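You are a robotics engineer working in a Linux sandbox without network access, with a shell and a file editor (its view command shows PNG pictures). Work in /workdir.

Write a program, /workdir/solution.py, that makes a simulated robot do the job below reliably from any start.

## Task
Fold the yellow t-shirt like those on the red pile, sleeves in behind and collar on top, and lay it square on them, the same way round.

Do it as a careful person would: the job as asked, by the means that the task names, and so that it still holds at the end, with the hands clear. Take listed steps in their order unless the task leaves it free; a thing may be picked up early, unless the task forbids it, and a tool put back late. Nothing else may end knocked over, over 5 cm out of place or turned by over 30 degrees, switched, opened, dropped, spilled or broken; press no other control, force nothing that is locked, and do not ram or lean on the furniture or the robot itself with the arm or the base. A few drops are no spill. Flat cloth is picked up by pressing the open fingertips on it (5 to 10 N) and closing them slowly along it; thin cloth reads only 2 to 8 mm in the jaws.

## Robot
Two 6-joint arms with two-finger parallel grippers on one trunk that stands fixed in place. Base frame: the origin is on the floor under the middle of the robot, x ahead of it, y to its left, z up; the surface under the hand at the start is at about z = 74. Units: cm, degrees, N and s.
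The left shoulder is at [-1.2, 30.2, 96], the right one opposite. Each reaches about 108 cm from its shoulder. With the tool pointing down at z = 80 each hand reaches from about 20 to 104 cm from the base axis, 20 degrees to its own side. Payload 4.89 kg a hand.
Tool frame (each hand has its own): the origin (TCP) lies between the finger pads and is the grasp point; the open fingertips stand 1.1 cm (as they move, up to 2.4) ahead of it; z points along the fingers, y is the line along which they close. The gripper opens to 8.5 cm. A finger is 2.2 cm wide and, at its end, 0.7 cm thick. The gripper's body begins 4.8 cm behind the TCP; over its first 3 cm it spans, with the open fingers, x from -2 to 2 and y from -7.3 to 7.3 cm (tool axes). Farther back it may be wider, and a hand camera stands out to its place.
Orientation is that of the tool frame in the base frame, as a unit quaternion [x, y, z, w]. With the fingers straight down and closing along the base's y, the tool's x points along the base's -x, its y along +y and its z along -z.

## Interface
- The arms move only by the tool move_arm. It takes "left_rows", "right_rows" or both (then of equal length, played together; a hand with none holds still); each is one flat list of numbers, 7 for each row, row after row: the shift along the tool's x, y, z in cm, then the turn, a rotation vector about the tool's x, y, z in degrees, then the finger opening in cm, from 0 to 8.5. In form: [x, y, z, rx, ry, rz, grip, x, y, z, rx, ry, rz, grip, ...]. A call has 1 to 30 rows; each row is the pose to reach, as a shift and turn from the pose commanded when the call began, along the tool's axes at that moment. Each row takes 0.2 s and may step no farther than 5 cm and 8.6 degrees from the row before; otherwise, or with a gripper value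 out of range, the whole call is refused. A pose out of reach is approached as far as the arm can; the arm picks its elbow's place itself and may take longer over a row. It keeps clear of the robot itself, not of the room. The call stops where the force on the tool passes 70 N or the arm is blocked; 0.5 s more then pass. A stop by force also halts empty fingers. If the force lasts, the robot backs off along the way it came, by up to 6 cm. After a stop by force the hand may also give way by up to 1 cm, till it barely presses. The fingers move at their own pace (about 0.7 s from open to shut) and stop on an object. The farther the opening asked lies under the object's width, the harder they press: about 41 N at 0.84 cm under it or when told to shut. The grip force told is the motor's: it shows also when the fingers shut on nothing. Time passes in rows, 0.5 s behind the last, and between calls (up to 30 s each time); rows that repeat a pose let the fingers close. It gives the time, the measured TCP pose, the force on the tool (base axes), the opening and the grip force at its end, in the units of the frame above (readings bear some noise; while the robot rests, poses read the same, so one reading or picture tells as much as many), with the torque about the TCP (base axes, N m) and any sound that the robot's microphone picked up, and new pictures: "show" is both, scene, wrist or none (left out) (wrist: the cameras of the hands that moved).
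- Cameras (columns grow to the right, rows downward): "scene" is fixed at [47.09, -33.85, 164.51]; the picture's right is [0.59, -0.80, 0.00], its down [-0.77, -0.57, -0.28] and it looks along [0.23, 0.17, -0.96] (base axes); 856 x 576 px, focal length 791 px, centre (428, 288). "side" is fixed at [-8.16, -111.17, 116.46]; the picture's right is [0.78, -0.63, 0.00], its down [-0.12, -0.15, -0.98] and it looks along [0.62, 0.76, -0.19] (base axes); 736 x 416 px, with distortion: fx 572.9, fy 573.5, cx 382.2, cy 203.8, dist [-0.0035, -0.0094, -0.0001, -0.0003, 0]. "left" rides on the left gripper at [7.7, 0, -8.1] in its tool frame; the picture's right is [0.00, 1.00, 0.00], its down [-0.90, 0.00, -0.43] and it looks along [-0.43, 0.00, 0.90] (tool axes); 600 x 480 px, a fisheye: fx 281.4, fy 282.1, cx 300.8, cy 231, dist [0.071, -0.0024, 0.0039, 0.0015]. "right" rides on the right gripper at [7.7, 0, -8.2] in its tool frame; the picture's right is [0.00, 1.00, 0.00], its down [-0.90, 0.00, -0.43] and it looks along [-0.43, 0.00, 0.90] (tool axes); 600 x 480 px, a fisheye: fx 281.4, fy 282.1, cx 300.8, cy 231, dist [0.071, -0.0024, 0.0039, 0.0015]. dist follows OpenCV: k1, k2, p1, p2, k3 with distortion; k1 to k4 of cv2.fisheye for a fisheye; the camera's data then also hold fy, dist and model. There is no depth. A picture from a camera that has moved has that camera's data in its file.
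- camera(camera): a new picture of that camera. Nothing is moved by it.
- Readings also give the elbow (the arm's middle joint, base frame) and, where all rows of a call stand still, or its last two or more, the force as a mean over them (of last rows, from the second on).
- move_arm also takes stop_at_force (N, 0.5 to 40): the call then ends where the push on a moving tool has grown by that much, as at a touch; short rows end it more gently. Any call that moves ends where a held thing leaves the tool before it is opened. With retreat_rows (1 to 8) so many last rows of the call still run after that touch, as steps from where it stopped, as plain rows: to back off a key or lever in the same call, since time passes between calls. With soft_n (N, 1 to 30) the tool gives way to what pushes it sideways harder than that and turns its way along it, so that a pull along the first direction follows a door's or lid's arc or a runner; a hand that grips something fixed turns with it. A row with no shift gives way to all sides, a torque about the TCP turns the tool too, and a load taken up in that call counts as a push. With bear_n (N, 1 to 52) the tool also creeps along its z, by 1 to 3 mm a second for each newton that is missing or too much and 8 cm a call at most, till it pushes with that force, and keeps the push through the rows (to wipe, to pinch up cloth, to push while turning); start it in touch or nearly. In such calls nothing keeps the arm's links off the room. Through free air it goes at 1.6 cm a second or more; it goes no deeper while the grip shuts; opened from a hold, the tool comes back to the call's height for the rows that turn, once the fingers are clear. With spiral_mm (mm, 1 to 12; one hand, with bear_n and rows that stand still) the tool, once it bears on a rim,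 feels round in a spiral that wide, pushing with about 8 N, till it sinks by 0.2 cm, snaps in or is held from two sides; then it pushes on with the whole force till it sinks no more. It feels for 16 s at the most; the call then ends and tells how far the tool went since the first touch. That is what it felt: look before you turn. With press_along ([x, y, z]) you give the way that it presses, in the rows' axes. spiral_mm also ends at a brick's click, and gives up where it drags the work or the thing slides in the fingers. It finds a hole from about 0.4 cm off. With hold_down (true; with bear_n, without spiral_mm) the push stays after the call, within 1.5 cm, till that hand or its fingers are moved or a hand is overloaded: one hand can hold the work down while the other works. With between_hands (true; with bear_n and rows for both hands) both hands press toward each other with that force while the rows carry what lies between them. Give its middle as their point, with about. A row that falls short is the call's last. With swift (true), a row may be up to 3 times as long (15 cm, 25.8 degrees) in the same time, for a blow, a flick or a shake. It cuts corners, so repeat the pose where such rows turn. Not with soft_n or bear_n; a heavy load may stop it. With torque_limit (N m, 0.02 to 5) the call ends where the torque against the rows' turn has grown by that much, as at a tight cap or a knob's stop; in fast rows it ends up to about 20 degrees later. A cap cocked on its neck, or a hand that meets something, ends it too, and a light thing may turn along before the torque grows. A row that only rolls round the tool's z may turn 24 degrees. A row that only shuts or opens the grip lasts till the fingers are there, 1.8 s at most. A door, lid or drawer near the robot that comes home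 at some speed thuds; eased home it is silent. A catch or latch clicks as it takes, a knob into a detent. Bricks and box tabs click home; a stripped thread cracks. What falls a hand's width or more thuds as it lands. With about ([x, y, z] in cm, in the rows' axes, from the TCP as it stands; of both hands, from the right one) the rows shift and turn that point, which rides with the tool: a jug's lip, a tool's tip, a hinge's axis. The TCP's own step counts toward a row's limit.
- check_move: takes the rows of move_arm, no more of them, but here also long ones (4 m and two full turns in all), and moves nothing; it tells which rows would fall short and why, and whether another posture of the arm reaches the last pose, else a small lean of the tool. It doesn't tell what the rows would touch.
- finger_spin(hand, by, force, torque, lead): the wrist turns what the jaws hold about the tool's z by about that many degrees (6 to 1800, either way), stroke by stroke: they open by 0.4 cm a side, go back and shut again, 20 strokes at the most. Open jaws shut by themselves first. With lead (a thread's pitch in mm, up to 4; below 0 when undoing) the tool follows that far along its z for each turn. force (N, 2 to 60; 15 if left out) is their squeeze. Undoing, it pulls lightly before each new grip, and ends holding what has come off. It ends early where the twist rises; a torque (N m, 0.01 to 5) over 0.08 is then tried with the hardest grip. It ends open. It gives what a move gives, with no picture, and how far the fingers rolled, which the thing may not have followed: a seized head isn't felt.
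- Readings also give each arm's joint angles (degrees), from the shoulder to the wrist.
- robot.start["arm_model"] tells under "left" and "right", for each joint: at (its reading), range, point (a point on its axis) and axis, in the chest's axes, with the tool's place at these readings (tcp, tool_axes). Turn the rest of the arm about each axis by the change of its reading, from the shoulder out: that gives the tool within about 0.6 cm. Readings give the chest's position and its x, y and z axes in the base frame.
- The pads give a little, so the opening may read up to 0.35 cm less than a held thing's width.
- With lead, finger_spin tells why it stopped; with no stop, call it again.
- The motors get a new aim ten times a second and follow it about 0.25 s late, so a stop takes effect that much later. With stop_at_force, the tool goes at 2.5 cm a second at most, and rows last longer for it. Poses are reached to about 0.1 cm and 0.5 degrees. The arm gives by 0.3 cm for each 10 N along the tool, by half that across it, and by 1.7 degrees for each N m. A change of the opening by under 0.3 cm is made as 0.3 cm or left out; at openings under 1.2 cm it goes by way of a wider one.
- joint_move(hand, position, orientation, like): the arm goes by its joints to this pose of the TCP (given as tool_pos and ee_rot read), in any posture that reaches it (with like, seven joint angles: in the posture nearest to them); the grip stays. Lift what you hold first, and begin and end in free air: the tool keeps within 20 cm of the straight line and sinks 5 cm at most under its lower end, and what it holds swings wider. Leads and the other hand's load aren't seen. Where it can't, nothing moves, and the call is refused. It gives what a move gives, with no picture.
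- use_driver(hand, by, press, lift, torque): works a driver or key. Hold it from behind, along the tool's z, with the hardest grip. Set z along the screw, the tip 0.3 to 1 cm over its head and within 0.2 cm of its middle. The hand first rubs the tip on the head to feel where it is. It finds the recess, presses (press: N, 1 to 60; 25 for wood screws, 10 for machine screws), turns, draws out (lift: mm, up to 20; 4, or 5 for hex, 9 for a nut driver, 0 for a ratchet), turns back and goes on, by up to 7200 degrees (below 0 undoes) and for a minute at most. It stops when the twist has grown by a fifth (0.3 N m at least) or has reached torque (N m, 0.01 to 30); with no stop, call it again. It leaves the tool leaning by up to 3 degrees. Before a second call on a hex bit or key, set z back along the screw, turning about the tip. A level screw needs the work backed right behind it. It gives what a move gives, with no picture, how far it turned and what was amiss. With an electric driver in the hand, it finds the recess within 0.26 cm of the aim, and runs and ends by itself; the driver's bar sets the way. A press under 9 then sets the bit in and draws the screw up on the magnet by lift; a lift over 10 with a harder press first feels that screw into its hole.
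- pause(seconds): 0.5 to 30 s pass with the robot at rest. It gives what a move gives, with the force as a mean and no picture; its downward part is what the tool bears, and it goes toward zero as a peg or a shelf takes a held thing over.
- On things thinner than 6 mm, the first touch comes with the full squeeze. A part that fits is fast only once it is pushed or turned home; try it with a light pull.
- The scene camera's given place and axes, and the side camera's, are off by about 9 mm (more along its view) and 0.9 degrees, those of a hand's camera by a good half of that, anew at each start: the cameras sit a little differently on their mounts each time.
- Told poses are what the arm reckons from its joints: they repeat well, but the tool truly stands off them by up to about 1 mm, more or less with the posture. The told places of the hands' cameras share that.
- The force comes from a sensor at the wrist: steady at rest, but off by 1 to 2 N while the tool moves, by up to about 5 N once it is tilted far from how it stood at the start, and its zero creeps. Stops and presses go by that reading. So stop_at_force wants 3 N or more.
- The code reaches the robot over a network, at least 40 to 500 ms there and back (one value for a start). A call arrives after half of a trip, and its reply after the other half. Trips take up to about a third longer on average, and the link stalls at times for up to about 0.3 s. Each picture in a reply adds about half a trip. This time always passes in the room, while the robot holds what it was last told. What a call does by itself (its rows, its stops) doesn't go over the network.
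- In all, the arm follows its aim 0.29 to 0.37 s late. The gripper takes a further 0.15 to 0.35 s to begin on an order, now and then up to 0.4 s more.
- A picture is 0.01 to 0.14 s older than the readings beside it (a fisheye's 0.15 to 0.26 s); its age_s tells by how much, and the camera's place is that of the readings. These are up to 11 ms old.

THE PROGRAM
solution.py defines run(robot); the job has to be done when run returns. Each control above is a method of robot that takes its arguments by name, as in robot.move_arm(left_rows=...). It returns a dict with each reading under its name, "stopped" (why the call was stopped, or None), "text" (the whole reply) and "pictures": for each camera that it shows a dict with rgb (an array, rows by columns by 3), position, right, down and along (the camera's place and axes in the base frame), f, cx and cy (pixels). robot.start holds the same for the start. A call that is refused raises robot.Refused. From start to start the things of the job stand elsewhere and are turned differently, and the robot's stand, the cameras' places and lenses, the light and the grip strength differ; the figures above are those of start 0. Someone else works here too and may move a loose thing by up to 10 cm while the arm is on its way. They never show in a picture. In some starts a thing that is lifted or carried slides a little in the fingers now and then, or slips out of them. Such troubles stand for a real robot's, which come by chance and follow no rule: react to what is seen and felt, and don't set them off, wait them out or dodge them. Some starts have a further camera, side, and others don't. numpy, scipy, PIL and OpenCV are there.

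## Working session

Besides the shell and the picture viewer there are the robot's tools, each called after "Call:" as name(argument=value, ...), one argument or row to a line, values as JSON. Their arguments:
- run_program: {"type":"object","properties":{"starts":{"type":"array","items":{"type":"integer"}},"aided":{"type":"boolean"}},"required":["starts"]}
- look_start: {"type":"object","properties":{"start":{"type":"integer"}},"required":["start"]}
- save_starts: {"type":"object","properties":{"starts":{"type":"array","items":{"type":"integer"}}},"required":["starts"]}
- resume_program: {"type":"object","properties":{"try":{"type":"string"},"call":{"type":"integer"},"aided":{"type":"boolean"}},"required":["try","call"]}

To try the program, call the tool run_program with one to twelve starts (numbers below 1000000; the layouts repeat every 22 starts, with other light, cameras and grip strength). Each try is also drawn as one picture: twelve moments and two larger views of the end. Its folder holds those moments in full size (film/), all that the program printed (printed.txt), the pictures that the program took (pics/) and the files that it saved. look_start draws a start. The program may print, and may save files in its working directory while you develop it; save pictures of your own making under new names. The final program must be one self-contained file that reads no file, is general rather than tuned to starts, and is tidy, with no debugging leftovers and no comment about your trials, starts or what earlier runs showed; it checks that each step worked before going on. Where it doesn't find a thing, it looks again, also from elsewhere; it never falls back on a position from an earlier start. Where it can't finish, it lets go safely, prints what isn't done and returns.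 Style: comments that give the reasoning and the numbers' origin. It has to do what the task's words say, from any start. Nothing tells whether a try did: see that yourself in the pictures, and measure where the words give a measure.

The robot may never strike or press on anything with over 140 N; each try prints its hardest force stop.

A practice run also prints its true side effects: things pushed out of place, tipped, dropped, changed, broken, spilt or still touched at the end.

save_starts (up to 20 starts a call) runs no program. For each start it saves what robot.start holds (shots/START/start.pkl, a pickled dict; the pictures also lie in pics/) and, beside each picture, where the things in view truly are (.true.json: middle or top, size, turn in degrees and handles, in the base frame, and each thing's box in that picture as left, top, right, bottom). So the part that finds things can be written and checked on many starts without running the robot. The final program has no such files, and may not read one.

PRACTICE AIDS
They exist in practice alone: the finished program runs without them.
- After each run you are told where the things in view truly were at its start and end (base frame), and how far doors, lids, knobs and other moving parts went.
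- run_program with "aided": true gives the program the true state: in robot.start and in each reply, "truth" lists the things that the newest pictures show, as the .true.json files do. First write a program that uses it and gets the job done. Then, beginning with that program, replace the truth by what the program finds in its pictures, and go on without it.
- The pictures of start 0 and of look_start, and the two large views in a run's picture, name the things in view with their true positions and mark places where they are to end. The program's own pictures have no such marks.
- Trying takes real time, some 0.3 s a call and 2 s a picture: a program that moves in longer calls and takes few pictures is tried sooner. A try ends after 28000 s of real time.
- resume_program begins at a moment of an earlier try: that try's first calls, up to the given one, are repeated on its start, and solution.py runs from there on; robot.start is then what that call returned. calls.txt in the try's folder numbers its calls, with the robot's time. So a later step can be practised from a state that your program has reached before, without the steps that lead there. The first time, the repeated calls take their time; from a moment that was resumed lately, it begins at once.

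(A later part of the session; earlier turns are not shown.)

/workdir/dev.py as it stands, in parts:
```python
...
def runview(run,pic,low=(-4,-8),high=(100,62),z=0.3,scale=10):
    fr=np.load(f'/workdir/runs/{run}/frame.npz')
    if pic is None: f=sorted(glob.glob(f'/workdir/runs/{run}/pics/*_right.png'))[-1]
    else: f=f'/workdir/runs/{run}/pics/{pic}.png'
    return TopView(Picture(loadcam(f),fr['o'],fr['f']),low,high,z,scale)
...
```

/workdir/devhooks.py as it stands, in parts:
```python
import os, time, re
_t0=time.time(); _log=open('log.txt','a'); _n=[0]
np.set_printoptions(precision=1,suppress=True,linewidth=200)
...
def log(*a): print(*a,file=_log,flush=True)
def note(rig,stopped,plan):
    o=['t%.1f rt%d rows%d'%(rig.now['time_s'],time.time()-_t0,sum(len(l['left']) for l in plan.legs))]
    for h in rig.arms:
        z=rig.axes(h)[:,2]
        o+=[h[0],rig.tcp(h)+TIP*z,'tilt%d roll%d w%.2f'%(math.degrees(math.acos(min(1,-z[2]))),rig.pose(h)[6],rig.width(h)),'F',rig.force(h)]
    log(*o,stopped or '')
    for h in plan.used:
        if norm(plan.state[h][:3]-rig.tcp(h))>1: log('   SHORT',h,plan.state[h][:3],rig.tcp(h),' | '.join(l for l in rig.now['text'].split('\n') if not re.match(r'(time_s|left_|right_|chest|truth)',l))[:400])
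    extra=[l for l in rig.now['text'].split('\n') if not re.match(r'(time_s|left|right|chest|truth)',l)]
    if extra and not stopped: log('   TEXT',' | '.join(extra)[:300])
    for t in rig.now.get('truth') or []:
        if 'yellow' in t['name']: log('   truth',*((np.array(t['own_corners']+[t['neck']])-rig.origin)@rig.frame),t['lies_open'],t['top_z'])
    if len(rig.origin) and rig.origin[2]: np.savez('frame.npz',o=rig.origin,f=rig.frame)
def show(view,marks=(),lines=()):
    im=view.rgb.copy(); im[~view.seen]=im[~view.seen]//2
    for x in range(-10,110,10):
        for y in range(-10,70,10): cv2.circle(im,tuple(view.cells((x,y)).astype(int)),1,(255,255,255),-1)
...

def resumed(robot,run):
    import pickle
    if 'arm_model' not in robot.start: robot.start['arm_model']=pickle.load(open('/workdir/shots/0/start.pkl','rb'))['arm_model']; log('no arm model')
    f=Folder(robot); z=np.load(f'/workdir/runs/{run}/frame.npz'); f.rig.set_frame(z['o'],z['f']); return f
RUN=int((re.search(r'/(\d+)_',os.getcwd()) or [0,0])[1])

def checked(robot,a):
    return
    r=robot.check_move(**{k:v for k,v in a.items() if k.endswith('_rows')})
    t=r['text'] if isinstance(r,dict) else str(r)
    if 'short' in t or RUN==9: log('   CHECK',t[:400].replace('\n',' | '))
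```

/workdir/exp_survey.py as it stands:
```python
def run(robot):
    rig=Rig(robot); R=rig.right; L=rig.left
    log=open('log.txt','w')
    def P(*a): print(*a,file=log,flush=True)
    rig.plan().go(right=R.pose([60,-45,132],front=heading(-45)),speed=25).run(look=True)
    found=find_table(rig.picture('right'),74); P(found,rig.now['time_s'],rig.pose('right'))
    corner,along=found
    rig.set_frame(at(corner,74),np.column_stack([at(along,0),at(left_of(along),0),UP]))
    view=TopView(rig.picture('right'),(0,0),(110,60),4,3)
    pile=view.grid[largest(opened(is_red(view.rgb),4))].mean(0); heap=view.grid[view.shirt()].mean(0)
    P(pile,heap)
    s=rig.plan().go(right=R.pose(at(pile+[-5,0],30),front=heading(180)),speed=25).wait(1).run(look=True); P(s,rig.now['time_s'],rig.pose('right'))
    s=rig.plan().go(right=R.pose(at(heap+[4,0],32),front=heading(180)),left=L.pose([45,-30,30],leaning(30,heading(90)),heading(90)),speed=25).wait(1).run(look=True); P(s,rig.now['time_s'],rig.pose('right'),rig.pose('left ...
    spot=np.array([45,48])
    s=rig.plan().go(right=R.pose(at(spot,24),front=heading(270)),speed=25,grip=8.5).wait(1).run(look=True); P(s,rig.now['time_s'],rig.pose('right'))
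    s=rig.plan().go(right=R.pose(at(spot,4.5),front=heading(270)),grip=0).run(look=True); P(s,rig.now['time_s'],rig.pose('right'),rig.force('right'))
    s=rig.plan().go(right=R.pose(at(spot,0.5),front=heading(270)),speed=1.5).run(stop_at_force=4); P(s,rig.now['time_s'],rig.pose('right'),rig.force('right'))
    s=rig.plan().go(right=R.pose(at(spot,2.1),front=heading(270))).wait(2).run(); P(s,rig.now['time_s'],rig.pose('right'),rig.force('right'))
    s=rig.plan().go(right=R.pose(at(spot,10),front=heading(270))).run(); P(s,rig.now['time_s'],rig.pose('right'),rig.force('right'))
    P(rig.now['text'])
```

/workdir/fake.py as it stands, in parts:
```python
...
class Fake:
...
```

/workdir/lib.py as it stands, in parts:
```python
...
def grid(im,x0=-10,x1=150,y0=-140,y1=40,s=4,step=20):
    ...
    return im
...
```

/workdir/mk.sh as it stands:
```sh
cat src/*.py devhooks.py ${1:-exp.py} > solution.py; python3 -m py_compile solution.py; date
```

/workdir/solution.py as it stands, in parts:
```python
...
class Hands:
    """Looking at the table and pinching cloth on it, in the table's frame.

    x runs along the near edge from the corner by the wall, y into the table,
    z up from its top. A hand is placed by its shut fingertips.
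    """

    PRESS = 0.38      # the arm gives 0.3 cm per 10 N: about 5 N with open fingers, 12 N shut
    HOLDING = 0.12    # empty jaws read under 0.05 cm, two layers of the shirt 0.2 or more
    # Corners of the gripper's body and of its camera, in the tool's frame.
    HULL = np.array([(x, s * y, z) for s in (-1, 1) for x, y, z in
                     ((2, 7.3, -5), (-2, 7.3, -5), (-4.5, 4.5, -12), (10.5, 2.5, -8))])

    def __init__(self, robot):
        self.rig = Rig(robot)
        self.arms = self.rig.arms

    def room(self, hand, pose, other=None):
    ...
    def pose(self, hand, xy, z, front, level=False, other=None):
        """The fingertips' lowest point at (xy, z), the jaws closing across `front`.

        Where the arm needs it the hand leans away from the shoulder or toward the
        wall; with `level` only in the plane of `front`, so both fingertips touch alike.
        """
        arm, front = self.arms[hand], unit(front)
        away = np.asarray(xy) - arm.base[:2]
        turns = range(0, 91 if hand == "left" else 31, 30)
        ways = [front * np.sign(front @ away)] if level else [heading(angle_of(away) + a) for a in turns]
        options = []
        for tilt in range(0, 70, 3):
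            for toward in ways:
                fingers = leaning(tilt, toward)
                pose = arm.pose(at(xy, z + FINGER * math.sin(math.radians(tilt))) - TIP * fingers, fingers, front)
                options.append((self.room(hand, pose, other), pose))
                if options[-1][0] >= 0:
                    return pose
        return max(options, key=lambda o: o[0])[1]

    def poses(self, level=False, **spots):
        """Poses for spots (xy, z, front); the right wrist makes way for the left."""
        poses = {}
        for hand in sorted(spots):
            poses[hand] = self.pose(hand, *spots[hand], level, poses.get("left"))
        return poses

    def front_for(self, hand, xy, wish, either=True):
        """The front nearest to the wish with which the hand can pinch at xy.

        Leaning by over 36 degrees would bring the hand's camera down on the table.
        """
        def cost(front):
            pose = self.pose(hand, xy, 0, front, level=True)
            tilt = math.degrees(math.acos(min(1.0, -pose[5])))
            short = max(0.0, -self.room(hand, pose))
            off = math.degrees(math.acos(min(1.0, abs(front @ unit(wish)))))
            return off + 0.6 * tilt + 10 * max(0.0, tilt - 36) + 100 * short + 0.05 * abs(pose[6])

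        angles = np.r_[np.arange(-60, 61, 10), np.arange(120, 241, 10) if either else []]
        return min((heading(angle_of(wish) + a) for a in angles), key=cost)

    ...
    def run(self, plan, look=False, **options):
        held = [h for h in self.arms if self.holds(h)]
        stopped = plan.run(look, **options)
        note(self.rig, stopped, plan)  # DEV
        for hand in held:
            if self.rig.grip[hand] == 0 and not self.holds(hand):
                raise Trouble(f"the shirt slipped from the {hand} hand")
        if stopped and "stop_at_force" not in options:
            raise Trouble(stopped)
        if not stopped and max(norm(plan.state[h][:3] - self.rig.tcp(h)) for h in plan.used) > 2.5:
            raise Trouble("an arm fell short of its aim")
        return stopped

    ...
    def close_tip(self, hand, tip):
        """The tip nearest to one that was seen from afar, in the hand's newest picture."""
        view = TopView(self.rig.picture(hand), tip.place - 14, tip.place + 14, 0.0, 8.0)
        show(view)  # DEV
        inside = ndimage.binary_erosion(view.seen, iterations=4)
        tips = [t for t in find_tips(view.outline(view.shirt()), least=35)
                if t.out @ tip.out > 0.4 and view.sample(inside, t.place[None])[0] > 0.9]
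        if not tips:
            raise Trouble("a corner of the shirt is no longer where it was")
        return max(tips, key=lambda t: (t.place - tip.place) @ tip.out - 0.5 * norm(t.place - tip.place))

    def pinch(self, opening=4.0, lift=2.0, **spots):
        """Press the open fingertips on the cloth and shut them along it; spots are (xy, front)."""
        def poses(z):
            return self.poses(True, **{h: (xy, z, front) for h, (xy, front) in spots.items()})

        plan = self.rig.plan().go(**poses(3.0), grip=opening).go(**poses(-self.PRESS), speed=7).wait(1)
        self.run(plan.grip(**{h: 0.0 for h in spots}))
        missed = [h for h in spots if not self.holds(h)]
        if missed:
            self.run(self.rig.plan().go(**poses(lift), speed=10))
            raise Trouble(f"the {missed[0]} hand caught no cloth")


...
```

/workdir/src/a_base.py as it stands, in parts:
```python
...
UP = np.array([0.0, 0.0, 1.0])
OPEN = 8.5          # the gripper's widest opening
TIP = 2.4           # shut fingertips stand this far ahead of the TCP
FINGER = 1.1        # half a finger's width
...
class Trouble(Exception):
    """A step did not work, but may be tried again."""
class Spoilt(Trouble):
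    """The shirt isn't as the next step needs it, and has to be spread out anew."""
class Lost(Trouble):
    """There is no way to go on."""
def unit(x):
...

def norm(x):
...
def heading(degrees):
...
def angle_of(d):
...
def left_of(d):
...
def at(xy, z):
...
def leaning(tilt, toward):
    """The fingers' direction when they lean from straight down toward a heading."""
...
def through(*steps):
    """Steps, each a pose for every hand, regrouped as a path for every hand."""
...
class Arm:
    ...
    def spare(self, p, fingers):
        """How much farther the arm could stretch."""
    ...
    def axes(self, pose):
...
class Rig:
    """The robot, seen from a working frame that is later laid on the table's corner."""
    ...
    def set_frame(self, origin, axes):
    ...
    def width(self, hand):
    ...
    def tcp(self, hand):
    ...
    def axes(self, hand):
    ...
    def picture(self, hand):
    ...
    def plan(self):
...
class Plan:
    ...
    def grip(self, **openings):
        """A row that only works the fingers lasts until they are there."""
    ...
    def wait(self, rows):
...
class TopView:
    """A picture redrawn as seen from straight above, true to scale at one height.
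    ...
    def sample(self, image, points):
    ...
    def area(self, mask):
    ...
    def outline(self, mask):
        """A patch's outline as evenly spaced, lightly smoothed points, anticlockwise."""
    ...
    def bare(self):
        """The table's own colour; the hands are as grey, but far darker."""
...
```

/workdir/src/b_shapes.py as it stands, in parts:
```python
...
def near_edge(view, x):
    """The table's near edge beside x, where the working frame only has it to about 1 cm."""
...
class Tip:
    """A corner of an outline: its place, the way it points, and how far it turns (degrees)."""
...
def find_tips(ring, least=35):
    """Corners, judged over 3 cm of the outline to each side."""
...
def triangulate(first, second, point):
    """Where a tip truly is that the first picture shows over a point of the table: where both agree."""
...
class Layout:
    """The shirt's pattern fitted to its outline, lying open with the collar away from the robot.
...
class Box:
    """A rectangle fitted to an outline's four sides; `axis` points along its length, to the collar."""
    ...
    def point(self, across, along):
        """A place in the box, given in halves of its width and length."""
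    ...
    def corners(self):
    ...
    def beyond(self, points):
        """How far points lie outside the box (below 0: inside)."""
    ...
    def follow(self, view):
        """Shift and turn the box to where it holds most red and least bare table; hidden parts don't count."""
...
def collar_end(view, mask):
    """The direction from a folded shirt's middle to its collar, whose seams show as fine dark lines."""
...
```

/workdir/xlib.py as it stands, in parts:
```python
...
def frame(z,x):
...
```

View /workdir/v/a.png

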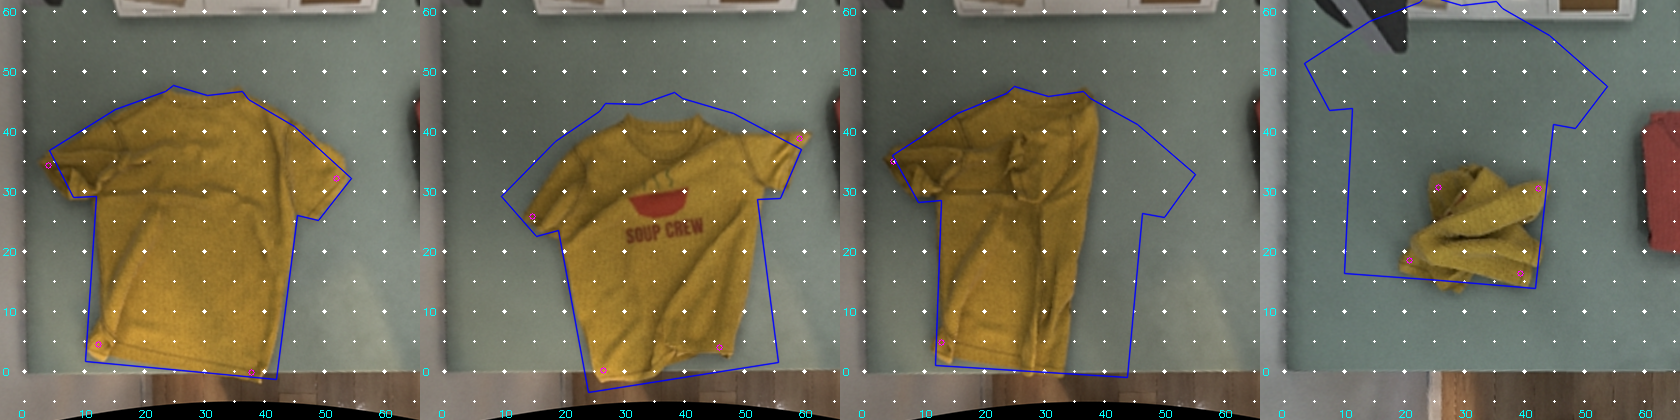

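```bash
cd /workdir; cat > src/d_hands.py <<'E'


# ---------------------------------------------------------------- hands at the table

class Hands:
    """Looking at the table and pinching cloth on it, in the table's frame.

    x runs along the near edge from the corner by the wall, y into the table,
    z up from its top. A hand is placed by its shut fingertips.
    """

    TABLE = 74.0      # the robot's data give the table's height roughly; it is then felt
    PRESS = 0.38      # the arm gives 0.3 cm per 10 N: about 5 N with open fingers, 12 N shut
    PINCH = 4.0       # this opening gathers a pleat 2 cm high, which fills the pads
    HOLDING = 0.12    # empty jaws read under 0.05 cm, two layers of the shirt 0.2 or more
    # Corners of the gripper's body and of its camera, in the tool's frame.
    HULL = np.array([(x, s * y, z) for s in (-1, 1) for x, y, z in
                     ((2, 7.3, -5), (-2, 7.3, -5), (-4.5, 4.5, -12), (10.5, 2.5, -8))])

    def __init__(self, robot):
        self.rig = Rig(robot)
        self.arms = self.rig.arms
        self.pile, self.pile_top = None, 4.0   # a guess, until the top has been felt

    def room(self, hand, pose, other=None):
        """What is left of the arm's reach, and of its way to the wall, its own base and the other wrist."""
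        arm, p, fingers = self.arms[hand], pose[:3], pose[3:6]
        wrist = p - fingers * arm.hand
        room = min(arm.spare(p, fingers) - 1.5, p[0] + (self.HULL @ arm.axes(pose)[0]).min(),
                   norm((wrist - arm.base)[:2]) - 29.0)   # the arm refuses to fold up closer than 28 cm
        if hand == "left":
            # The forearm, about 5.5 cm thick to each side, runs one wrist offset nearer the wall than the hand.
            room = min(room, wrist[0] - abs(arm.offset) - 5.5)
        if other is not None:
            room = min(room, norm(wrist - other[:3] + other[3:6] * arm.hand) - 17.0)
        return room

    def first_with_room(self, hand, poses, other=None):
        options = []
        for pose in poses:
            options.append((self.room(hand, pose, other), pose))
            if options[-1][0] >= 0:
                break
        return max(options, key=lambda option: option[0])[1]

    def pose(self, hand, xy, z, front=heading(90), level=False, other=None):
        """The fingertips' lowest point at (xy, z), the jaws closing across `front`.

        Where the arm needs it the hand leans away from the shoulder or toward the
        wall; with `level` only in the plane of `front`, so both fingertips touch alike.
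        """
        arm, front = self.arms[hand], unit(front)
        away = np.asarray(xy) - arm.base[:2]
        turns = (0, 30, 60, 90) if hand == "left" else (0, 30, 180)
        ways = [front * np.sign(front @ away)] if level else [heading(angle_of(away) + a) for a in turns]

        def leaned(tilt, toward):
            fingers = leaning(tilt, toward)
            return arm.pose(at(xy, z + FINGER * math.sin(math.radians(tilt))) - TIP * fingers, fingers, front)

        return self.first_with_room(hand, (leaned(t, way) for t in range(0, 70, 3) for way in ways), other)

    def poses(self, level=False, **spots):
        """Poses for spots (xy, z, front); the right wrist makes way for the left."""
        poses = {}
        for hand in sorted(spots):
            poses[hand] = self.pose(hand, *spots[hand], level=level, other=poses.get("left"))
        return poses

    def front_for(self, hand, xy, wish, either=True):
        """The front nearest to the wish with which the hand can pinch at xy.

        Leaning by over 36 degrees would bring the hand's camera down on the table.
        """
        def cost(front):
            pose = self.pose(hand, xy, 0, front, level=True)
            tilt = math.degrees(math.acos(min(1.0, -pose[5])))
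            short = max(0.0, -self.room(hand, pose))
            off = math.degrees(math.acos(min(1.0, abs(front @ unit(wish)))))
            return off + 0.6 * tilt + 10 * max(0.0, tilt - 36) + 100 * short + 0.05 * abs(pose[6])

        angles = np.r_[np.arange(-60, 61, 10), np.arange(120, 241, 10) if either else []]
        return min((heading(angle_of(wish) + a) for a in angles), key=cost)

    def tips(self, hand):
        return self.rig.tcp(hand) + TIP * self.rig.axes(hand)[:, 2]

    def front(self, hand):
        return -self.rig.axes(hand)[:2, 0]

    def holds(self, hand):
        return self.rig.grip[hand] == 0 and self.rig.width(hand) > self.HOLDING

    def go(self, **move):
        return self.rig.plan().go(**move)

    def run(self, plan, look=False, **options):
        """Carry out a plan; raises Trouble unless the hands arrive with what they held."""
        held = [h for h in self.arms if self.holds(h)]
        stopped = plan.run(look, **options)
        note(self.rig, stopped, plan)  # DEV
        for hand in held:
            if self.rig.grip[hand] == 0 and not self.holds(hand):
                raise Trouble(f"the shirt slipped from the {hand} hand")
        if stopped and "stop_at_force" not in options:
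            raise Trouble(stopped)
        if not stopped and max(norm(plan.state[h][:3] - self.rig.tcp(h)) for h in plan.used) > 2.5:
            raise Trouble("an arm fell short of its aim")
        return stopped

    def parked(self):
        """The left hand off the table, and farther from the wall than its forearm reaches."""
        return self.pose("left", (36, -26), 26)

    def view(self, hand, centre=(48, 28), span=(52, 36), z=0.3, scale=5.0):
        view = TopView(self.rig.picture(hand), np.subtract(centre, span), np.add(centre, span), z, scale)
        show(view)  # DEV
        return view

    def look_at(self, xy, z, front=heading(90), **others):
        """Take a picture with the right hand's open fingers over xy."""
        self.run(self.go(right=self.pose("right", xy, z, front), grip=OPEN, ease=2, **others).wait(1), look=True)

    def look(self):
        """The whole working area; from 50 cm up the camera sees 60 cm between the picture's top and the fingers."""
        for xy in ((35, 26), (65, 22)):
            self.look_at(xy, 50, left=self.parked())
            view = self.view("right")
            if view.area(view.shirt()) > 60:
                return view
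        raise Lost("the yellow shirt is nowhere on the table")

    def feel(self, xy, z):
        """The height of the surface at xy, found with a light touch within 3 cm of z."""
        self.run(self.go(right=[self.pose("right", xy, z + 12), self.pose("right", xy, z + 3)], grip=0.0, ease=2).wait(1))
        touched = self.run(self.go(right=self.pose("right", xy, z - 3), speed=2), stop_at_force=3.5)
        height = self.tips("right")[2]
        self.run(self.go(right=self.pose("right", xy, z + 10)))
        if not touched:
            raise Lost("the fingers met nothing where the pictures show a surface")
        return height

    def find_table(self):
        """Lay the working frame on the table's corner, looking from 65 cm above it."""
        rig = self.rig
        for bearing, distance in ((-3, 54), (-30, 54), (-15, 40), (-55, 50)):
            xy = rig.right.base[:2] + distance * heading(bearing)
            self.run(self.go(right=rig.right.pose(at(xy, self.TABLE + 56), front=heading(bearing - 42))).wait(1), look=True)
            found = find_table(rig.picture("right"), self.TABLE)
            if found:
                corner, along = found
                rig.set_frame(at(corner, self.TABLE), np.column_stack([at(along, 0), at(left_of(along), 0), UP]))
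                return
        raise Lost("no table with a yellow shirt and a red pile was found")

    def survey(self):
        """Find the table and the pile, feel their heights, and correct the right camera's given place."""
        rig = self.rig
        self.find_table()
        first, view = rig.picture("right"), self.view("right", (60, 28), (64, 36))
        free = ndimage.distance_transform_edt(view.bare()) * (abs(view.grid - (40, 28)) < 18).all(2)
        pile = view.grid[view.pile()].mean(0)
        self.run(self.go(left=self.parked(), right=self.pose("right", (40, 28), 30)))
        rig.set_frame(rig.origin + UP * self.feel(view.grid.reshape(-1, 2)[free.argmax()], 0), rig.frame)

        # From one spot, facing two opposite ways, the camera's mounting error shifts the pile opposite ways.
        places = []
        for front in (heading(180), heading(0)):
            self.look_at(pile + 7.7 * front, 34, front)
            view = self.view("right", pile, 30, self.pile_top - 1)
            places.append(view.grid[view.pile()].mean(0))
        error = (places[0] - places[1]) / 2
        if norm(error) < 2:
            rig.camera_shift["right"] = at(error, 0) @ rig.axes("right")
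        log("table", rig.origin, "camera", error, places)  # DEV
        self.pile_top = self.feel(np.mean(places, 0), self.pile_top)
        self.measure_pile(np.mean(places, 0))

    def measure_pile(self, xy):
        """Look straight down on the pile, whose rounded edges lie 1 cm under its top."""
        for _ in range(3):
            self.look_at(xy + (0, 6), self.pile_top + 24)
            view = self.view("right", xy, 28, self.pile_top - 1, 8.0)
            mask = view.pile()
            self.pile = Box(view.outline(mask), collar_end(view, mask))
            log("pile", self.pile_top, self.pile.centre, angle_of(self.pile.axis), self.pile.width, self.pile.length)  # DEV
            if norm(self.pile.centre - xy) < 4:
                return
            xy = self.pile.centre
        raise Trouble("the pile couldn't be measured")

    def close_tip(self, hand, tip, z=0.3):
        """A tip that was seen from afar, found again in the hand's newest picture."""
        view = self.view(hand, tip.place, 16, z, 8.0)
        inside = ndimage.binary_erosion(view.seen, iterations=4)
        tips = [t for t in find_tips(view.outline(view.shirt()))
                if t.out @ tip.out > 0.4 and view.sample(inside, t.place[None])[0] > 0.9]
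        if not tips:
            raise Trouble("a corner of the shirt is no longer where it was")
        return max(tips, key=lambda t: 0.5 * (t.place - tip.place) @ tip.out - norm(t.place - tip.place))

    def ground(self, xy):
        """The height of what lies under the cloth; a pinch needs 3 cm beside the pile to miss it."""
        return self.pile_top if self.pile.beyond(xy) < 3 else 0.0

    def pinch(self, **spots):
        """Press the open fingertips on the cloth and shut them along it; spots are (xy, front)."""
        def poses(z):
            return self.poses(True, **{h: (xy, z + self.ground(xy), front) for h, (xy, front) in spots.items()})

        self.run(self.rig.plan().go(**through(poses(10), poses(3)), grip=self.PINCH, ease=2)
                 .go(**poses(-self.PRESS), speed=7).wait(1).grip(**dict.fromkeys(spots, 0.0)))
        missed = [h for h in spots if not self.holds(h)]
        if missed:
            self.run(self.rig.plan().grip(**dict.fromkeys(spots, self.PINCH)).go(**poses(10)))
            raise Trouble(f"the {missed[0]} hand caught no cloth")

    def release(self, *hands):
        """Open just enough to free the pleat, and rise clear of it."""
        above = self.poses(**{h: (self.tips(h)[:2], self.tips(h)[2] + 8, self.front(h)) for h in hands})
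        self.run(self.rig.plan().grip(**dict.fromkeys(hands, 2.5)).go(**above))

    def let_go(self):
        """Free both hands. What one still holds is drawn out over the table, so that its corners show."""
        holding = [h for h in self.arms if self.holds(h)]
        others = [h for h in self.arms if h not in holding[-1:]]
        self.release(*others)
        if holding:
            hand = holding[-1]
            away = {"left": self.parked()} if hand == "right" else {"right": self.pose("right", (75, 25), 40)}
            here = self.tips(hand)
            path = [self.pose(hand, here[:2], max(here[2], 25), self.front(hand)), self.pose(hand, (42, 26), 55),
                    self.pose(hand, (34, 20), 28), self.pose(hand, (18, 10), 3)]
            self.run(self.go(**{hand: path}, **away, ease=4))
            self.release(hand)
E
cat > src/e_spread.py <<'E'


# ---------------------------------------------------------------- spreading

class Spreader(Hands):
    """Turns a heap into a shirt that lies flat on its face, hem toward the robot.

    Hung from any point, the shirt's lowest point is a corner. Hung from a cuff,
    that is the far hem corner; hung from both, it is the other cuff, which
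    shares a side seam with that hem corner. Held by this pair the shirt hangs
    flat, and is laid down like a tablecloth.
    """

    DIAGONAL = norm(Layout.CUFF + Layout.HEM)
    SEAM = Layout.CUFF - Layout.HEM

    def spread(self):
        for _ in range(5):
            view = self.look()
            layout = Layout(view)
            log("layout", layout.origin, angle_of(layout.axis), layout.misfit, layout.sleeves, layout.face_up, view.area(view.shirt()))  # DEV
            hems = [layout.place(layout.holds(side)["left"]) for side in (-1, 1)] if layout.misfit < 7 else []
            if not hems or not all(0.5 < y < 17 for _, y in hems):
                self.take_from_heap(view)
            elif layout.misfit < 2.8 and layout.sleeves > 21 and not layout.face_up and layout.axis[1] > 0.95:
                return layout
            else:
                # The held side is laid toward the wall, so taking the other one turns the shirt over.
                self.pinch_side(layout, 1 if layout.face_up else -1)
            self.lay_out()
        raise Trouble("the shirt wouldn't lie flat")

    def pinch_side(self, layout, side):
        spots = {h: layout.place(spot) for h, spot in layout.holds(side).items()}
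        spots["left"] += layout.axis * max(0.0, 1.8 - spots["left"][1])   # the fingers must land on the table
        spots = {h: (xy, self.front_for(h, xy, layout.axis, either=False)) for h, xy in spots.items()}
        self.pinch(**spots)
        return spots

    def take_from_heap(self, view):
        """Ends with a hem corner in the left hand and the cuff of the same side in the right."""
        tip = self.lowest_tip(view)
        for _ in range(4):
            self.pick(tip)
            tip, length = self.trail()
            if length < self.DIAGONAL - 4:
                # That wasn't a corner, but the trailing one is.
                self.run(self.go(right=self.pose("right", (42, 40), 6), left=self.parked(), ease=2))
                self.release("right")
                continue
            spot = tip.place - 1.1 * tip.out
            self.pinch(left=(spot, self.front_for("left", spot, heading(np.clip(angle_of(-tip.out), 65, 115)), False)))
            tip, along = self.third_corner(length)
            if along < length / 2:
                # Closing across the cuff's edge, and turning back from there, leaves the sleeve untwisted.
                self.pinch(right=(tip.place - 1.6 * tip.out, heading(angle_of(tip.out) + 55)))
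                return
            # The cuff hung nearer the right hand, which so had the hem: begin again from this cuff.
            self.run(self.go(left=self.pose("left", (18, 6), 4)))
            self.release("left")
        raise Trouble("no two corners of the shirt were found")

    def lowest_tip(self, view):
        """The heap's likeliest corner: sharp, and flat on the table, as a fold's end is not."""
        ring = view.outline(view.shirt())
        tips = [t for t in find_tips(ring) if min(t.place - 1.1 * t.out) > 3]
        if not tips:
            raise Trouble("the shirt shows no corner")
        middle = np.maximum(ring.mean(0), (20, 8))
        pictures = []
        for aside in (-8, 8):
            self.look_at(middle + (aside, 5), max(26, 1.2 * np.ptp(ring[:, 1])))
            pictures.append(self.rig.picture("right"))
        near = TopView(pictures[1], middle - 40, middle + 40, 0.0, 8.0)
        show(near)  # DEV
        tips = [t for t in find_tips(near.outline(near.shirt())) if min(t.place - 1.1 * t.out) > 3] or tips
        options = []
        for tip in sorted(tips, key=lambda t: -t.turn)[:4]:
            place = triangulate(pictures[1], pictures[0], tip.place)
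            log("tip", tip.place, tip.turn, place, tip.out)  # DEV
            # 20 degrees more of sharpness count as much as 1 cm less of height.
            options.append((place[2] - 0.05 * tip.turn, Tip(place[:2], tip.out, tip.turn)))
        return min(options, key=lambda option: option[0])[1]

    def pick(self, tip):
        """Pinch a tip with the right hand, after a last close look in case the shirt has moved."""
        front = self.front_for("right", tip.place, tip.out)
        z = self.ground(tip.place)
        self.look_at(tip.place + 2 * tip.out + 2 * front, z + 16, front, left=self.parked())
        tip = self.close_tip("right", tip, z + 1.0)
        spot = tip.place - 1.1 * tip.out
        self.pinch(right=(spot, self.front_for("right", spot, front, either=False)))

    def trail(self):
        """Hang the shirt from the right hand and draw it out; returns the trailing corner and its distance."""
        here = self.tips("right")[:2]
        # The corner lands within the left hand's reach, and the shirt passes to the left of the pile.
        start, way = np.array([26.0, 6.0]), heading(60)
        middle = np.array([32.0, 18.0])   # should the shirt slip, it falls well inside the table
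        high = self.DIAGONAL + 8
        self.run(self.go(right=[self.pose("right", here, self.ground(here) + 12, self.front("right")),
                                self.pose("right", (here + middle) / 2, 40, heading(150)),
                                self.pose("right", middle, high - 3, heading(150)),
                                self.pose("right", start + 2 * way, high, heading(150))], ease=6))
        self.run(self.go(right=[self.pose("right", start + 8 * way, high - 10, heading(150)),
                                self.pose("right", start + 34 * way, 28, heading(110)),
                                self.pose("right", start + (self.DIAGONAL + 3) * way, 14)],
                         left=[self.parked(), self.pose("left", start + (4, -14), 28),
                               self.pose("left", start + (3, 0), 24)], ease=3).wait(1), look=True)
        view = self.view("left", start + 12 * way, 28)
        ring = view.outline(view.shirt())
        tip = min(find_tips(ring), key=lambda t: t.place @ way)
        length = norm(self.tips("right") - at(tip.place, 0))
        log("trail", tip.place, tip.out, tip.turn, length)  # DEV
        return tip, length

    def third_corner(self, length):
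        """Hang the shirt from its diagonal and lay it toward the wall, the lowest corner trailing.

        The right hand lets go. Returns that corner, and how far along the diagonal it hung.
        """
        way = heading(80)

        def both(x, z):
            left = np.array([x, 1.0])
            return self.poses(left=(left, z), right=(left + (length - 1) * way, z, heading(100)))

        self.run(self.go(**through(both(34, 22), both(37, 42)), ease=4).wait(1))
        self.run(self.go(**through(both(31, 32), both(16, 14)), ease=3).grip(right=OPEN))
        self.look_at((44, 26), 34)
        view = self.view("right")
        tip = min(find_tips(view.outline(view.shirt())), key=lambda t: t.place @ left_of(way))
        along = (tip.place - self.tips("left")[:2]) @ way
        log("third", tip.place, tip.out, tip.turn, along)  # DEV
        return tip, along

    def lay_out(self):
        """Hang the shirt from the held side, and lay it down toward the wall."""
        # The far cuff, which lands first, has to stay 2 cm clear of the pile.
        beside = self.pile.ring[self.pile.ring[:, 1] > Layout.ARMPIT[1], 0].min(initial=100)
        end = np.clip(beside - 2 - Layout.CUFF[0] - Layout.HEM[0], 13, 16)

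        def both(x, y, z, swung, span):
            """The cuff stands out from the hem corner upward at first, and toward the wall once `swung` is 90."""
            sideways, up = self.SEAM[0] * heading(90 - swung)
            ahead = math.sqrt(span ** 2 - self.SEAM[0] ** 2)
            return self.poses(left=((x, y), z), right=((x - sideways, y + ahead), z + up, heading(95)))

        hang, high = end + 37, Layout.CUFF[0] + Layout.HEM[0] + 2.5
        span = norm(self.SEAM) - 5
        middle = (self.tips("left")[0] + hang) / 2
        self.run(self.go(**through(both(middle, 7, 24, -45, span), both(hang, 8, high, -15, span)), ease=5))
        # Draw the seam taut by feel: how much of it lies between the pinches differs.
        self.run(self.go(right=both(hang, 8, high, -15, span + 6.5)["right"]), stop_at_force=3.5)
        span = norm(self.tips("right") - self.tips("left"))
        log("span", span)  # DEV
        span -= 1.5
        self.run(self.go(**through(both(hang - 3, 8, high - 12, 0, span), both(end + 22, 8, 14, 45, span),
                                   both(end + 11, 7, 6, 75, span), both(end, 6, 2.5, 87, span)), ease=3))
        self.release("left", "right")
E
cat > src/f_fold.py <<'E'


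# ---------------------------------------------------------------- folding and stacking

class Folder(Spreader):
    """Folds the sides in and the hem up, then turns the packet over on to the pile."""

    OVERHANG = 6.5   # of the fold, past the table's edge: room for a finger under it
    NEAT = 2.5       # the task's allowance in size and place

    def half_widths(self):
        """At the hem and at the cuff; the hem ends underneath, and is kept narrower so that it stays hidden."""
        return {"left": self.pile.width / 2 - 1.0, "right": self.pile.width / 2 + 0.5}

    def fold_right(self):
        self.fold_side(self.spread(), 1, self.half_widths())

    def fold_left(self):
        layout = Layout(self.look(), (-1,))
        halves = self.half_widths()
        right = {"left": layout.edge(1, 4), "right": layout.edge(1, Layout.CUFF[1])}
        log("layout", layout.origin, angle_of(layout.axis), layout.misfit, layout.sleeves, right, halves)  # DEV
        error = right["right"] - halves["right"]
        if layout.misfit > 3.5 or layout.sleeves < 20 or abs(error) > 3.2:
            raise Spoilt("the first side isn't folded straight")
        # Half of the first fold's error goes into the width, and half into the collar's place.
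        self.fold_side(layout, -1, {h: 2 * halves[h] - right[h] + error / 2 for h in halves})

    def fold_side(self, layout, side, halves):
        """Carry the hem corner and the cuff over in half circles about the fold's line."""
        spots = self.pinch_side(layout, side)
        out = -side * left_of(layout.axis)
        # The pinch gathers 1 cm of the way, and the fold's roundness takes a little more.
        radius = {h: (xy - layout.origin) @ out - halves[h] - 1.4 for h, (xy, _) in spots.items()}
        log("fold", spots, radius)  # DEV

        def swung(a):
            return self.poses(**{h: (xy - out * radius[h] * (1 - math.cos(a)),
                                     min(0.9 * radius[h] + 0.5, 10) * math.sin(a) + 1.5 * a / math.pi, front)
                                 for h, (xy, front) in spots.items()})

        self.run(self.go(**through(*map(swung, np.radians(range(30, 181, 30)))), speed=18, ease=2))
        self.release("left", "right")

    def fold_half(self):
        """Draw the strip toward the robot by its hem, and fold that up over the table's edge."""
        view = self.look()
        strip = Box(view.outline(view.shirt()), heading(90))
        axis = strip.axis
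        log("strip", strip.centre, angle_of(axis), strip.width, strip.length, strip.beyond(strip.ring).max(), strip.beyond(strip.ring).min())  # DEV
        show(view, [], [strip.corners()])  # DEV
        if (abs(strip.width - self.pile.width) > self.NEAT + 0.7 or abs(strip.length - Layout.COLLAR[1]) > 4
                or strip.beyond(strip.ring).max() > 3 or axis[1] < 0.93):
            raise Spoilt("the sides aren't folded to the pile's width")
        spots = {}
        for hand, side in (("left", -1), ("right", 1)):
            inward = side * left_of(axis)
            corner = strip.ring[np.argmax(strip.ring @ (-inward - axis))]
            # The near finger lands just outside the hem, as a stub left hanging would curl under.
            spots[hand] = (corner + 2.0 * inward + max(1.4, self.PINCH / 2 + 0.8 - corner[1]) * axis, inward)
        self.pinch(**spots)
        collar, length = strip.point(0, 1), self.pile.length
        # The pinch draws the strip 1 cm along, and the fold's roundness takes up 1.7 cm.
        pull = collar[1] / axis[1] - length + self.OVERHANG - 1.0
        radius = {h: (collar - xy) @ axis - length - 1.7 for h, (xy, _) in spots.items()}
        log("half", spots, pull, radius)  # DEV

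        def swung(a, pull=pull):
            return self.poses(**{h: (xy + axis * (radius[h] * (1 - math.cos(a)) - pull),
                                     0.85 * radius[h] * math.sin(a) + 4.5 - 1.5 * a / math.pi, front)
                                 for h, (xy, front) in spots.items()})

        self.run(self.go(**through(swung(0, 3), swung(0)), speed=18, ease=2))
        self.run(self.go(**through(*map(swung, np.radians(range(30, 181, 30)))), speed=20, ease=2))
        self.release("left", "right")

    def jaws(self, xy, z, axis, tilt, front):
        """The right hand leaning along an axis with one finger above the other; less, if the arm has no room."""
        def leaned(t):
            return self.arms["right"].pose(at(xy, z) - TIP * leaning(t, axis), leaning(t, axis), front)

        return self.first_with_room("right", map(leaned, np.arange(tilt, -30, -2)))

    def stack(self):
        """Clamp the packet's overhanging fold, hang it, turn it round, and lay it on the pile collar first."""
        self.run(self.go(left=self.pose("left", (30, -48), 34), right=self.pose("right", (45, 15), 30), grip=OPEN, ease=2))
        self.measure_pile(self.pile.centre)
        view = self.look_for_packet()
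        packet = Box(view.outline(view.shirt()), heading(90))
        axis, side = packet.axis, left_of(packet.axis)
        edge = near_edge(view, packet.centre[0])
        # The fingertips stop 0.7 cm short of the table's edge.
        spot = packet.centre + axis * (edge - 0.7 - packet.centre[1]) / axis[1]
        depth, hang = (spot - packet.point(0, -1)) @ axis, (packet.point(0, 1) - spot) @ axis
        log("packet", packet.centre, angle_of(axis), packet.width, packet.length, packet.beyond(packet.ring).max(), "edge", edge, depth, hang)  # DEV
        show(view, [spot], [packet.corners()])  # DEV
        if max(abs(packet.width - self.pile.width), abs(packet.length - self.pile.length)) > self.NEAT + 0.7 or depth < 2:
            raise Spoilt("the packet isn't folded to the pile's size")

        # The overhang droops, so the jaws come up to it from below.
        self.run(self.go(right=[self.jaws(spot - 13 * axis, 20, axis, 35, side),
                                self.jaws(spot - 12 * axis, -2.0, axis, 73, side)], ease=2)
                 .go(right=self.jaws(spot, 0.4, axis, 73, side), speed=12).wait(1))
        self.run(self.rig.plan().grip(right=0.0), look=True)
        if not self.holds("right"):
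            self.run(self.go(right=self.jaws(spot - 12 * axis, -2.0, axis, 73, side), grip=OPEN))
            raise Trouble("the jaws missed the packet")
        self.run(self.go(right=[self.jaws(spot + 0.8 * hang * (1 - math.cos(a)) * axis, (hang + 5) * math.sin(a), axis, tilt, side)
                                for a, tilt in zip(np.radians([20, 45, 70, 90]), (62, 42, 18, 0))], speed=18, ease=3))
        self.lay_on_pile(hang, packet.length)

    def look_for_packet(self):
        self.look_at((26, 10), 36)
        view = self.view("right", (30, 10), (34, 26), 1.5, 8.0)
        return view

    def lay_on_pile(self, hang, length):
        pile, top = self.pile, self.pile_top

        def above(run, z, tilt):
            """`run` is the way still to go toward the robot."""
            return self.jaws(pile.centre + pile.axis * (length / 2 - hang + run), top + z, pile.axis, tilt, -left_of(pile.axis))

        hover = above(hang + 3, hang + 4, 0)
        halfway = self.pose("right", (self.tips("right")[:2] + hover[:2]) / 2, top + hang + 5)
        self.run(self.go(right=[halfway, hover], ease=6).wait(2), look=True)
        before = pile.centre
        pile.follow(self.view("right", pile.centre, 28, top - 1, 4.0))
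        if norm(pile.centre - before) > 0:
            self.run(self.go(right=above(hang + 3, hang + 4, 0), ease=6).wait(1))
        # Leaning the hand by over 50 degrees would bring its knuckles down on the pile.
        path = [above(run * (hang + 3), 1.5 + z * hang, tilt)
                for run, z, tilt in ((0.82, 0.84, 10), (0.55, 0.62, 26), (0.27, 0.33, 42), (0, 0, 50))]
        self.run(self.go(right=path, speed=14, ease=2))
        depth = length - hang
        self.run(self.rig.plan().grip(right=3.0).go(right=[above(-depth - 1, 3, 44), above(-depth - 3, 12, 20)], speed=12))

    def inspect(self):
        pile = self.pile
        self.look_at(pile.centre + (0, 6), self.pile_top + 26)
        view = self.view("right", pile.centre, 24, self.pile_top + 1.2, 10.0)
        shirt = Box(view.outline(view.shirt()), pile.axis)
        show(view, [], [pile.corners(), shirt.corners()])  # DEV
        edges = np.array([pile.beyond(shirt.point(*side)) for side in ((-1, 0), (1, 0), (0, -1), (0, 1))])
        log("final", edges, shirt.width - pile.width, shirt.length - pile.length, angle_of(shirt.axis) - angle_of(pile.axis))  # DEV
        print("final", edges, round(shirt.width - pile.width, 1), round(shirt.length - pile.length, 1))  # DEV

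    def do_job(self):
        """Each step first looks whether the one before it worked; after a mishap it is tried again."""
        steps = [self.fold_right, self.fold_left, self.fold_half, self.stack, self.inspect]
        done = 0
        for _ in range(TRIES):
            try:
                for step in steps[done:]:
                    step()
                    done += 1
                return
            except Lost:
                raise
            except Trouble as trouble:
                print("again:", trouble)
                log("TROUBLE", trouble)  # DEV
                done = 0 if isinstance(trouble, Spoilt) else done
                self.let_go()
        raise Lost("too many steps went wrong")
E
cat > exp.py <<'E'
TRIES=2
def run(robot):
    f=Folder(robot)
    try:
        f.survey(); f.do_job()
    except Trouble as e:
        print('END',e); log('END',e)
E
python3 - <<'E'
s=open('devhooks.py').read()
s=s[:s.index('def checked')]
s=s.replace("    if len(rig.origin) and rig.origin[2]: np.savez('frame.npz',o=rig.origin,f=rig.frame)\n","""    if _F and rig.origin[2]:
        np.savez('frame.npz',o=rig.origin,f=rig.frame)
        f=_F[0]; pickle.dump(dict(o=rig.origin,f=rig.frame,shift=rig.camera_shift,top=f.pile_top,pile=f.pile and f.pile.__dict__),open('state.pkl','wb'))
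""")
s=s.replace("import os, time, re\n","""import os, time, re, pickle
_F=[]; _init=Hands.__init__
def _i(self,robot): _init(self,robot); _F.append(self)
Hands.__init__=_i
""")
s=s[:s.index('def resumed')]+'''def resumed(robot,run):
    f=Folder(robot); z=pickle.load(open(f'/workdir/runs/{run}/state.pkl','rb')); f.rig.set_frame(z['o'],z['f']); f.rig.camera_shift=z['shift']; f.pile_top=z['top']
    f.pile=Box.__new__(Box); f.pile.__dict__.update(z['pile']); return f
RUN=int((re.search(r'/(\\d+)_',os.getcwd()) or [0,0])[1])
'''
open('devhooks.py','w').write(s)
E
sh mk.sh
cat > t8.py <<'E'
from fake import *
import time
TRIES=1
r=Fake(12); f=Folder(r); r.rig=f.rig
z=np.load('runs/007_start12/frame.npz'); f.rig.set_frame(z['o'],z['f'])
v=runview('009_start12',None,scale=5)
f.view=lambda *a,**k:v
m=v.pile(); f.pile=Box(v.outline(m),heading(90)); print(f.pile.centre,f.pile.width,f.pile.length)
f.look(); L=Layout(v)
print('pinch'); f.pinch(right=(np.array([22,11.]),heading(200)))
print('trail'); tip,l=f.trail(); f.pinch(left=(np.array([28,10.]),heading(70)))
print('third'); f.third_corner(54.5); f.pinch(right=(np.array([37,15.]),heading(10)))
print('lay'); t=time.process_time(); f.lay_out(); print(time.process_time()-t)
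f.look()
print('side'); t=time.process_time(); f.fold_side(L,1,f.half_widths()); print(time.process_time()-t); f.look(); f.fold_side(L,-1,f.half_widths())
print('letgo'); f.pinch(left=(np.array([28,10.]),heading(70))); f.let_go()
fs=[x for x in sorted(glob.glob(f'runs/011_start12/pics/*_right.json')) if json.load(open(x))['position'][2]>125]
v=runview('011_start12',os.path.basename(fs[-2])[:-5],scale=5); f.pile.width=20.5; f.pile.length=23.5
print('half'); f.fold_half()
fs=[x for x in sorted(glob.glob(f'runs/014_start12/pics/*_right.json')) if json.load(open(x))['position'][2]>125]
v=runview('014_start12',os.path.basename(fs[-1])[:-5],scale=5); f.measure_pile=lambda xy:None
print('stack'); f.stack()
E
python3 t8.py 2>&1 | cut -c1-200
```

```text
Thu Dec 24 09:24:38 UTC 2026
[77.6  36.56] 22.013336072253985 24.29628640377483
   2.9 [ 36.   -26.    26.     0.     0.    -1.     1.63] [ 35.    26.    50.    -0.     0.    -1.   -30.91]
pinch
   8.2 [ 36.   -26.    26.     0.     0.    -1.     1.63] [22.   11.   -0.38  0.   -0.   -1.   61.9 ]
trail
   13.5 [ 36.   -26.    26.     0.     0.    -1.     1.63] [27.    7.73 61.99 -0.14  0.08 -0.99 13.55]
   18.6 [29.    6.   24.17  0.01  0.16 -0.99 -3.73] [54.41 55.2  14.   -0.   -0.   -1.   -8.71]
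trail [11.27  2.94] [-0.7  -0.71] 71.55596701659475 69.1979853865457
   21.7 [ 28.    10.    -0.26   0.04   0.1   -0.99 -24.55] [54.41 55.2  14.   -0.   -0.   -1.   -8.71]
third
   25.4 [37.    1.   42.34  0.06  0.3  -0.95  1.84] [46.29 53.69 42.28 -0.1   0.24 -0.97 -4.46]
   28.5 [ 16.     1.    14.17  -0.14   0.07  -0.99 -10.91] [ 25.29  53.69  14.23  -0.12   0.17  -0.98 -17.47]
   31.4 [ 16.     1.    14.17  -0.14   0.07  -0.99 -10.91] [ 44.    26.    34.     0.     0.    -1.   -23.53]
third [53.52 31.98] [ 0.98 -0.18] 40.05487433062774 37.02850654618234
   35.9 [ 16.     1.    14.17  -0.14   0.07  -0.99 -10.91] [  37.     15.     -0.38   -0.     -0.     -1.   -114.99]
lay
   41.2 [53.    8.   44.49  0.21  0.59 -0.78 16.84] [55.41 37.29 52.78 -0.   -0.   -1.   -5.27]
   42.3 [53.    8.   44.49  0.21  0.59 -0.78 16.84] [55.41 44.05 52.96 -0.05  0.15 -0.99 -3.92]
span 37.109015896817134
   47.0 [ 16.     6.     2.67  -0.14   0.07  -0.99 -10.32] [  6.71  40.37   3.27  -0.2    0.17  -0.97 -36.85]
   48.3 [ 16.     6.    10.84  -0.14   0.07  -0.99 -10.88] [  6.71  40.37  11.61  -0.23   0.2   -0.95 -39.28]
0.08700918199999996
   51.8 [ 36.   -26.    26.     0.    -0.    -1.     1.63] [ 35.    26.    50.    -0.    -0.    -1.   -30.91]
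side
   56.1 [38.11  1.79 -0.38  0.   -0.   -1.   -2.81] [ 52.11  32.16  -0.38  -0.    -0.    -1.   -19.59]
fold {'left': (array([38.12,  1.79]), array([0.09, 1.  ])), 'right': (array([52.11, 32.16]), array([0.09, 1.  ]))} {'left': np.float64(0.2536521341854159), 'right': np.float64(9.859459642255851)}
   59.4 [37.61  1.84  1.5   0.   -0.   -1.   -3.15] [ 32.47  33.99   1.5   -0.    -0.    -1.   -34.72]
   60.7 [37.61  1.84  9.5   0.   -0.   -1.   -3.15] [ 32.47  33.99   9.5   -0.    -0.    -1.   -34.72]
0.04503893000000003
   63.8 [ 36.   -26.    26.     0.    -0.    -1.     1.63] [ 35.    26.    50.    -0.    -0.    -1.   -30.91]
   68.5 [12.62  4.52  0.27 -0.25  0.53 -0.81 10.32] [ 4.19 34.62  0.12 -0.32  0.32 -0.89  0.01]
fold {'left': (array([12.62,  4.52]), array([-0.42,  0.91])), 'right': (array([ 4.19, 34.62]), array([-0.7 ,  0.71]))} {'left': np.float64(2.5664900304900677), 'right': np.float64(12.26805280757222)}
   72.2 [17.74  4.04  1.56 -0.05  0.02 -1.   14.31] [28.62 32.34  1.5  -0.    0.   -1.   12.04]
   73.5 [17.74  4.04  9.62 -0.05  0.02 -1.   14.24] [28.62 32.34  9.5  -0.    0.   -1.   12.04]
letgo
   77.0 [ 28.    10.    -0.26   0.04   0.1   -0.99 -24.55] [28.62 32.34  9.5  -0.    0.   -1.   12.04]
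   78.3 [ 28.    10.    -0.26   0.04   0.1   -0.99 -24.55] [28.62 32.34 17.5  -0.    0.   -1.   12.04]
   !! reach left -2.9
   87.3 [18.   10.    3.12 -0.06  0.09 -0.99 -9.73] [75.   25.   40.   -0.    0.   -1.   10.24]
   88.6 [18.   10.   11.29 -0.08  0.13 -0.99 -9.99] [75.   25.   40.   -0.    0.   -1.   10.24]
half
   91.7 [ 36.   -26.    26.     0.     0.    -1.     1.63] [ 35.    26.    50.    -0.     0.    -1.   -30.91]
strip [25.71 23.49] 82.97085430152178 19.274723790951175 47.18022613926003 0.8425702568433273 -2.6415762836446772
   96.6 [  16.99    2.92   -0.27   -0.1     0.01   -0.99 -106.97] [29.96  3.01 -0.1  -0.26  0.03 -0.97 37.81]
half {'left': (array([16.99,  2.92]), array([ 0.99, -0.12])), 'right': (array([29.96,  3.01]), array([-0.99,  0.12]))} 29.26274611137702 {'left': np.float64(19.873579293960834), 'right': np.float64(18
   99.5 [  13.41  -26.12    4.78   -0.24    0.1    -0.97 -113.1 ] [ 26.38 -26.03   4.95  -0.41  -0.02  -0.91   5.52]
   104.0 [  18.27   13.33    3.28   -0.14    0.22   -0.97 -104.75] [30.83 10.09  3.34 -0.31  0.02 -0.95 44.72]
   105.3 [  18.27   13.33   11.62   -0.16    0.26   -0.95 -102.4 ] [30.83 10.09 11.73 -0.36  0.02 -0.93 44.95]
stack
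   109.2 [ 30.   -48.    34.    -0.     0.    -1.    -7.34] [ 45.    15.    30.     0.    -0.    -1.   -27.56]
   111.3 [ 30.   -48.    34.    -0.     0.    -1.    -7.34] [ 26.    10.    36.     0.    -0.    -1.   -46.32]
packet [23.6   8.41] 81.54063696739327 19.453200635934405 24.455843258653427 0.7261368910805928 edge -0.1999999999999975 2.813181725859729 21.642661532793696
   117.2 [ 30.   -48.    34.    -0.     0.    -1.    -7.34] [22.21 -0.9   0.4   0.14  0.95 -0.29  4.26]
   118.1 [ 30.   -48.    34.    -0.     0.    -1.    -7.34] [22.21 -0.9   0.4   0.14  0.95 -0.29  4.26]
   122.0 [ 30.   -48.    34.    -0.     0.    -1.    -7.34] [24.76 16.23 26.64  0.   -0.   -1.   38.35]
   128.7 [ 30.   -48.    34.    -0.     0.    -1.    -7.34] [ 75.93  51.7   29.64   0.    -0.    -1.   -76.45]
follow [504.78 476.68 477.08 471.8 ] [ 0.   -0.16]
   132.6 [ 30.   -48.    34.    -0.     0.    -1.    -7.34] [ 78.63  27.21   5.5   -0.08   0.76  -0.64 -66.04]
   134.7 [ 30.   -48.    34.    -0.     0.    -1.    -7.34] [ 79.27  21.43  16.    -0.04   0.34  -0.94 -62.4 ]
```

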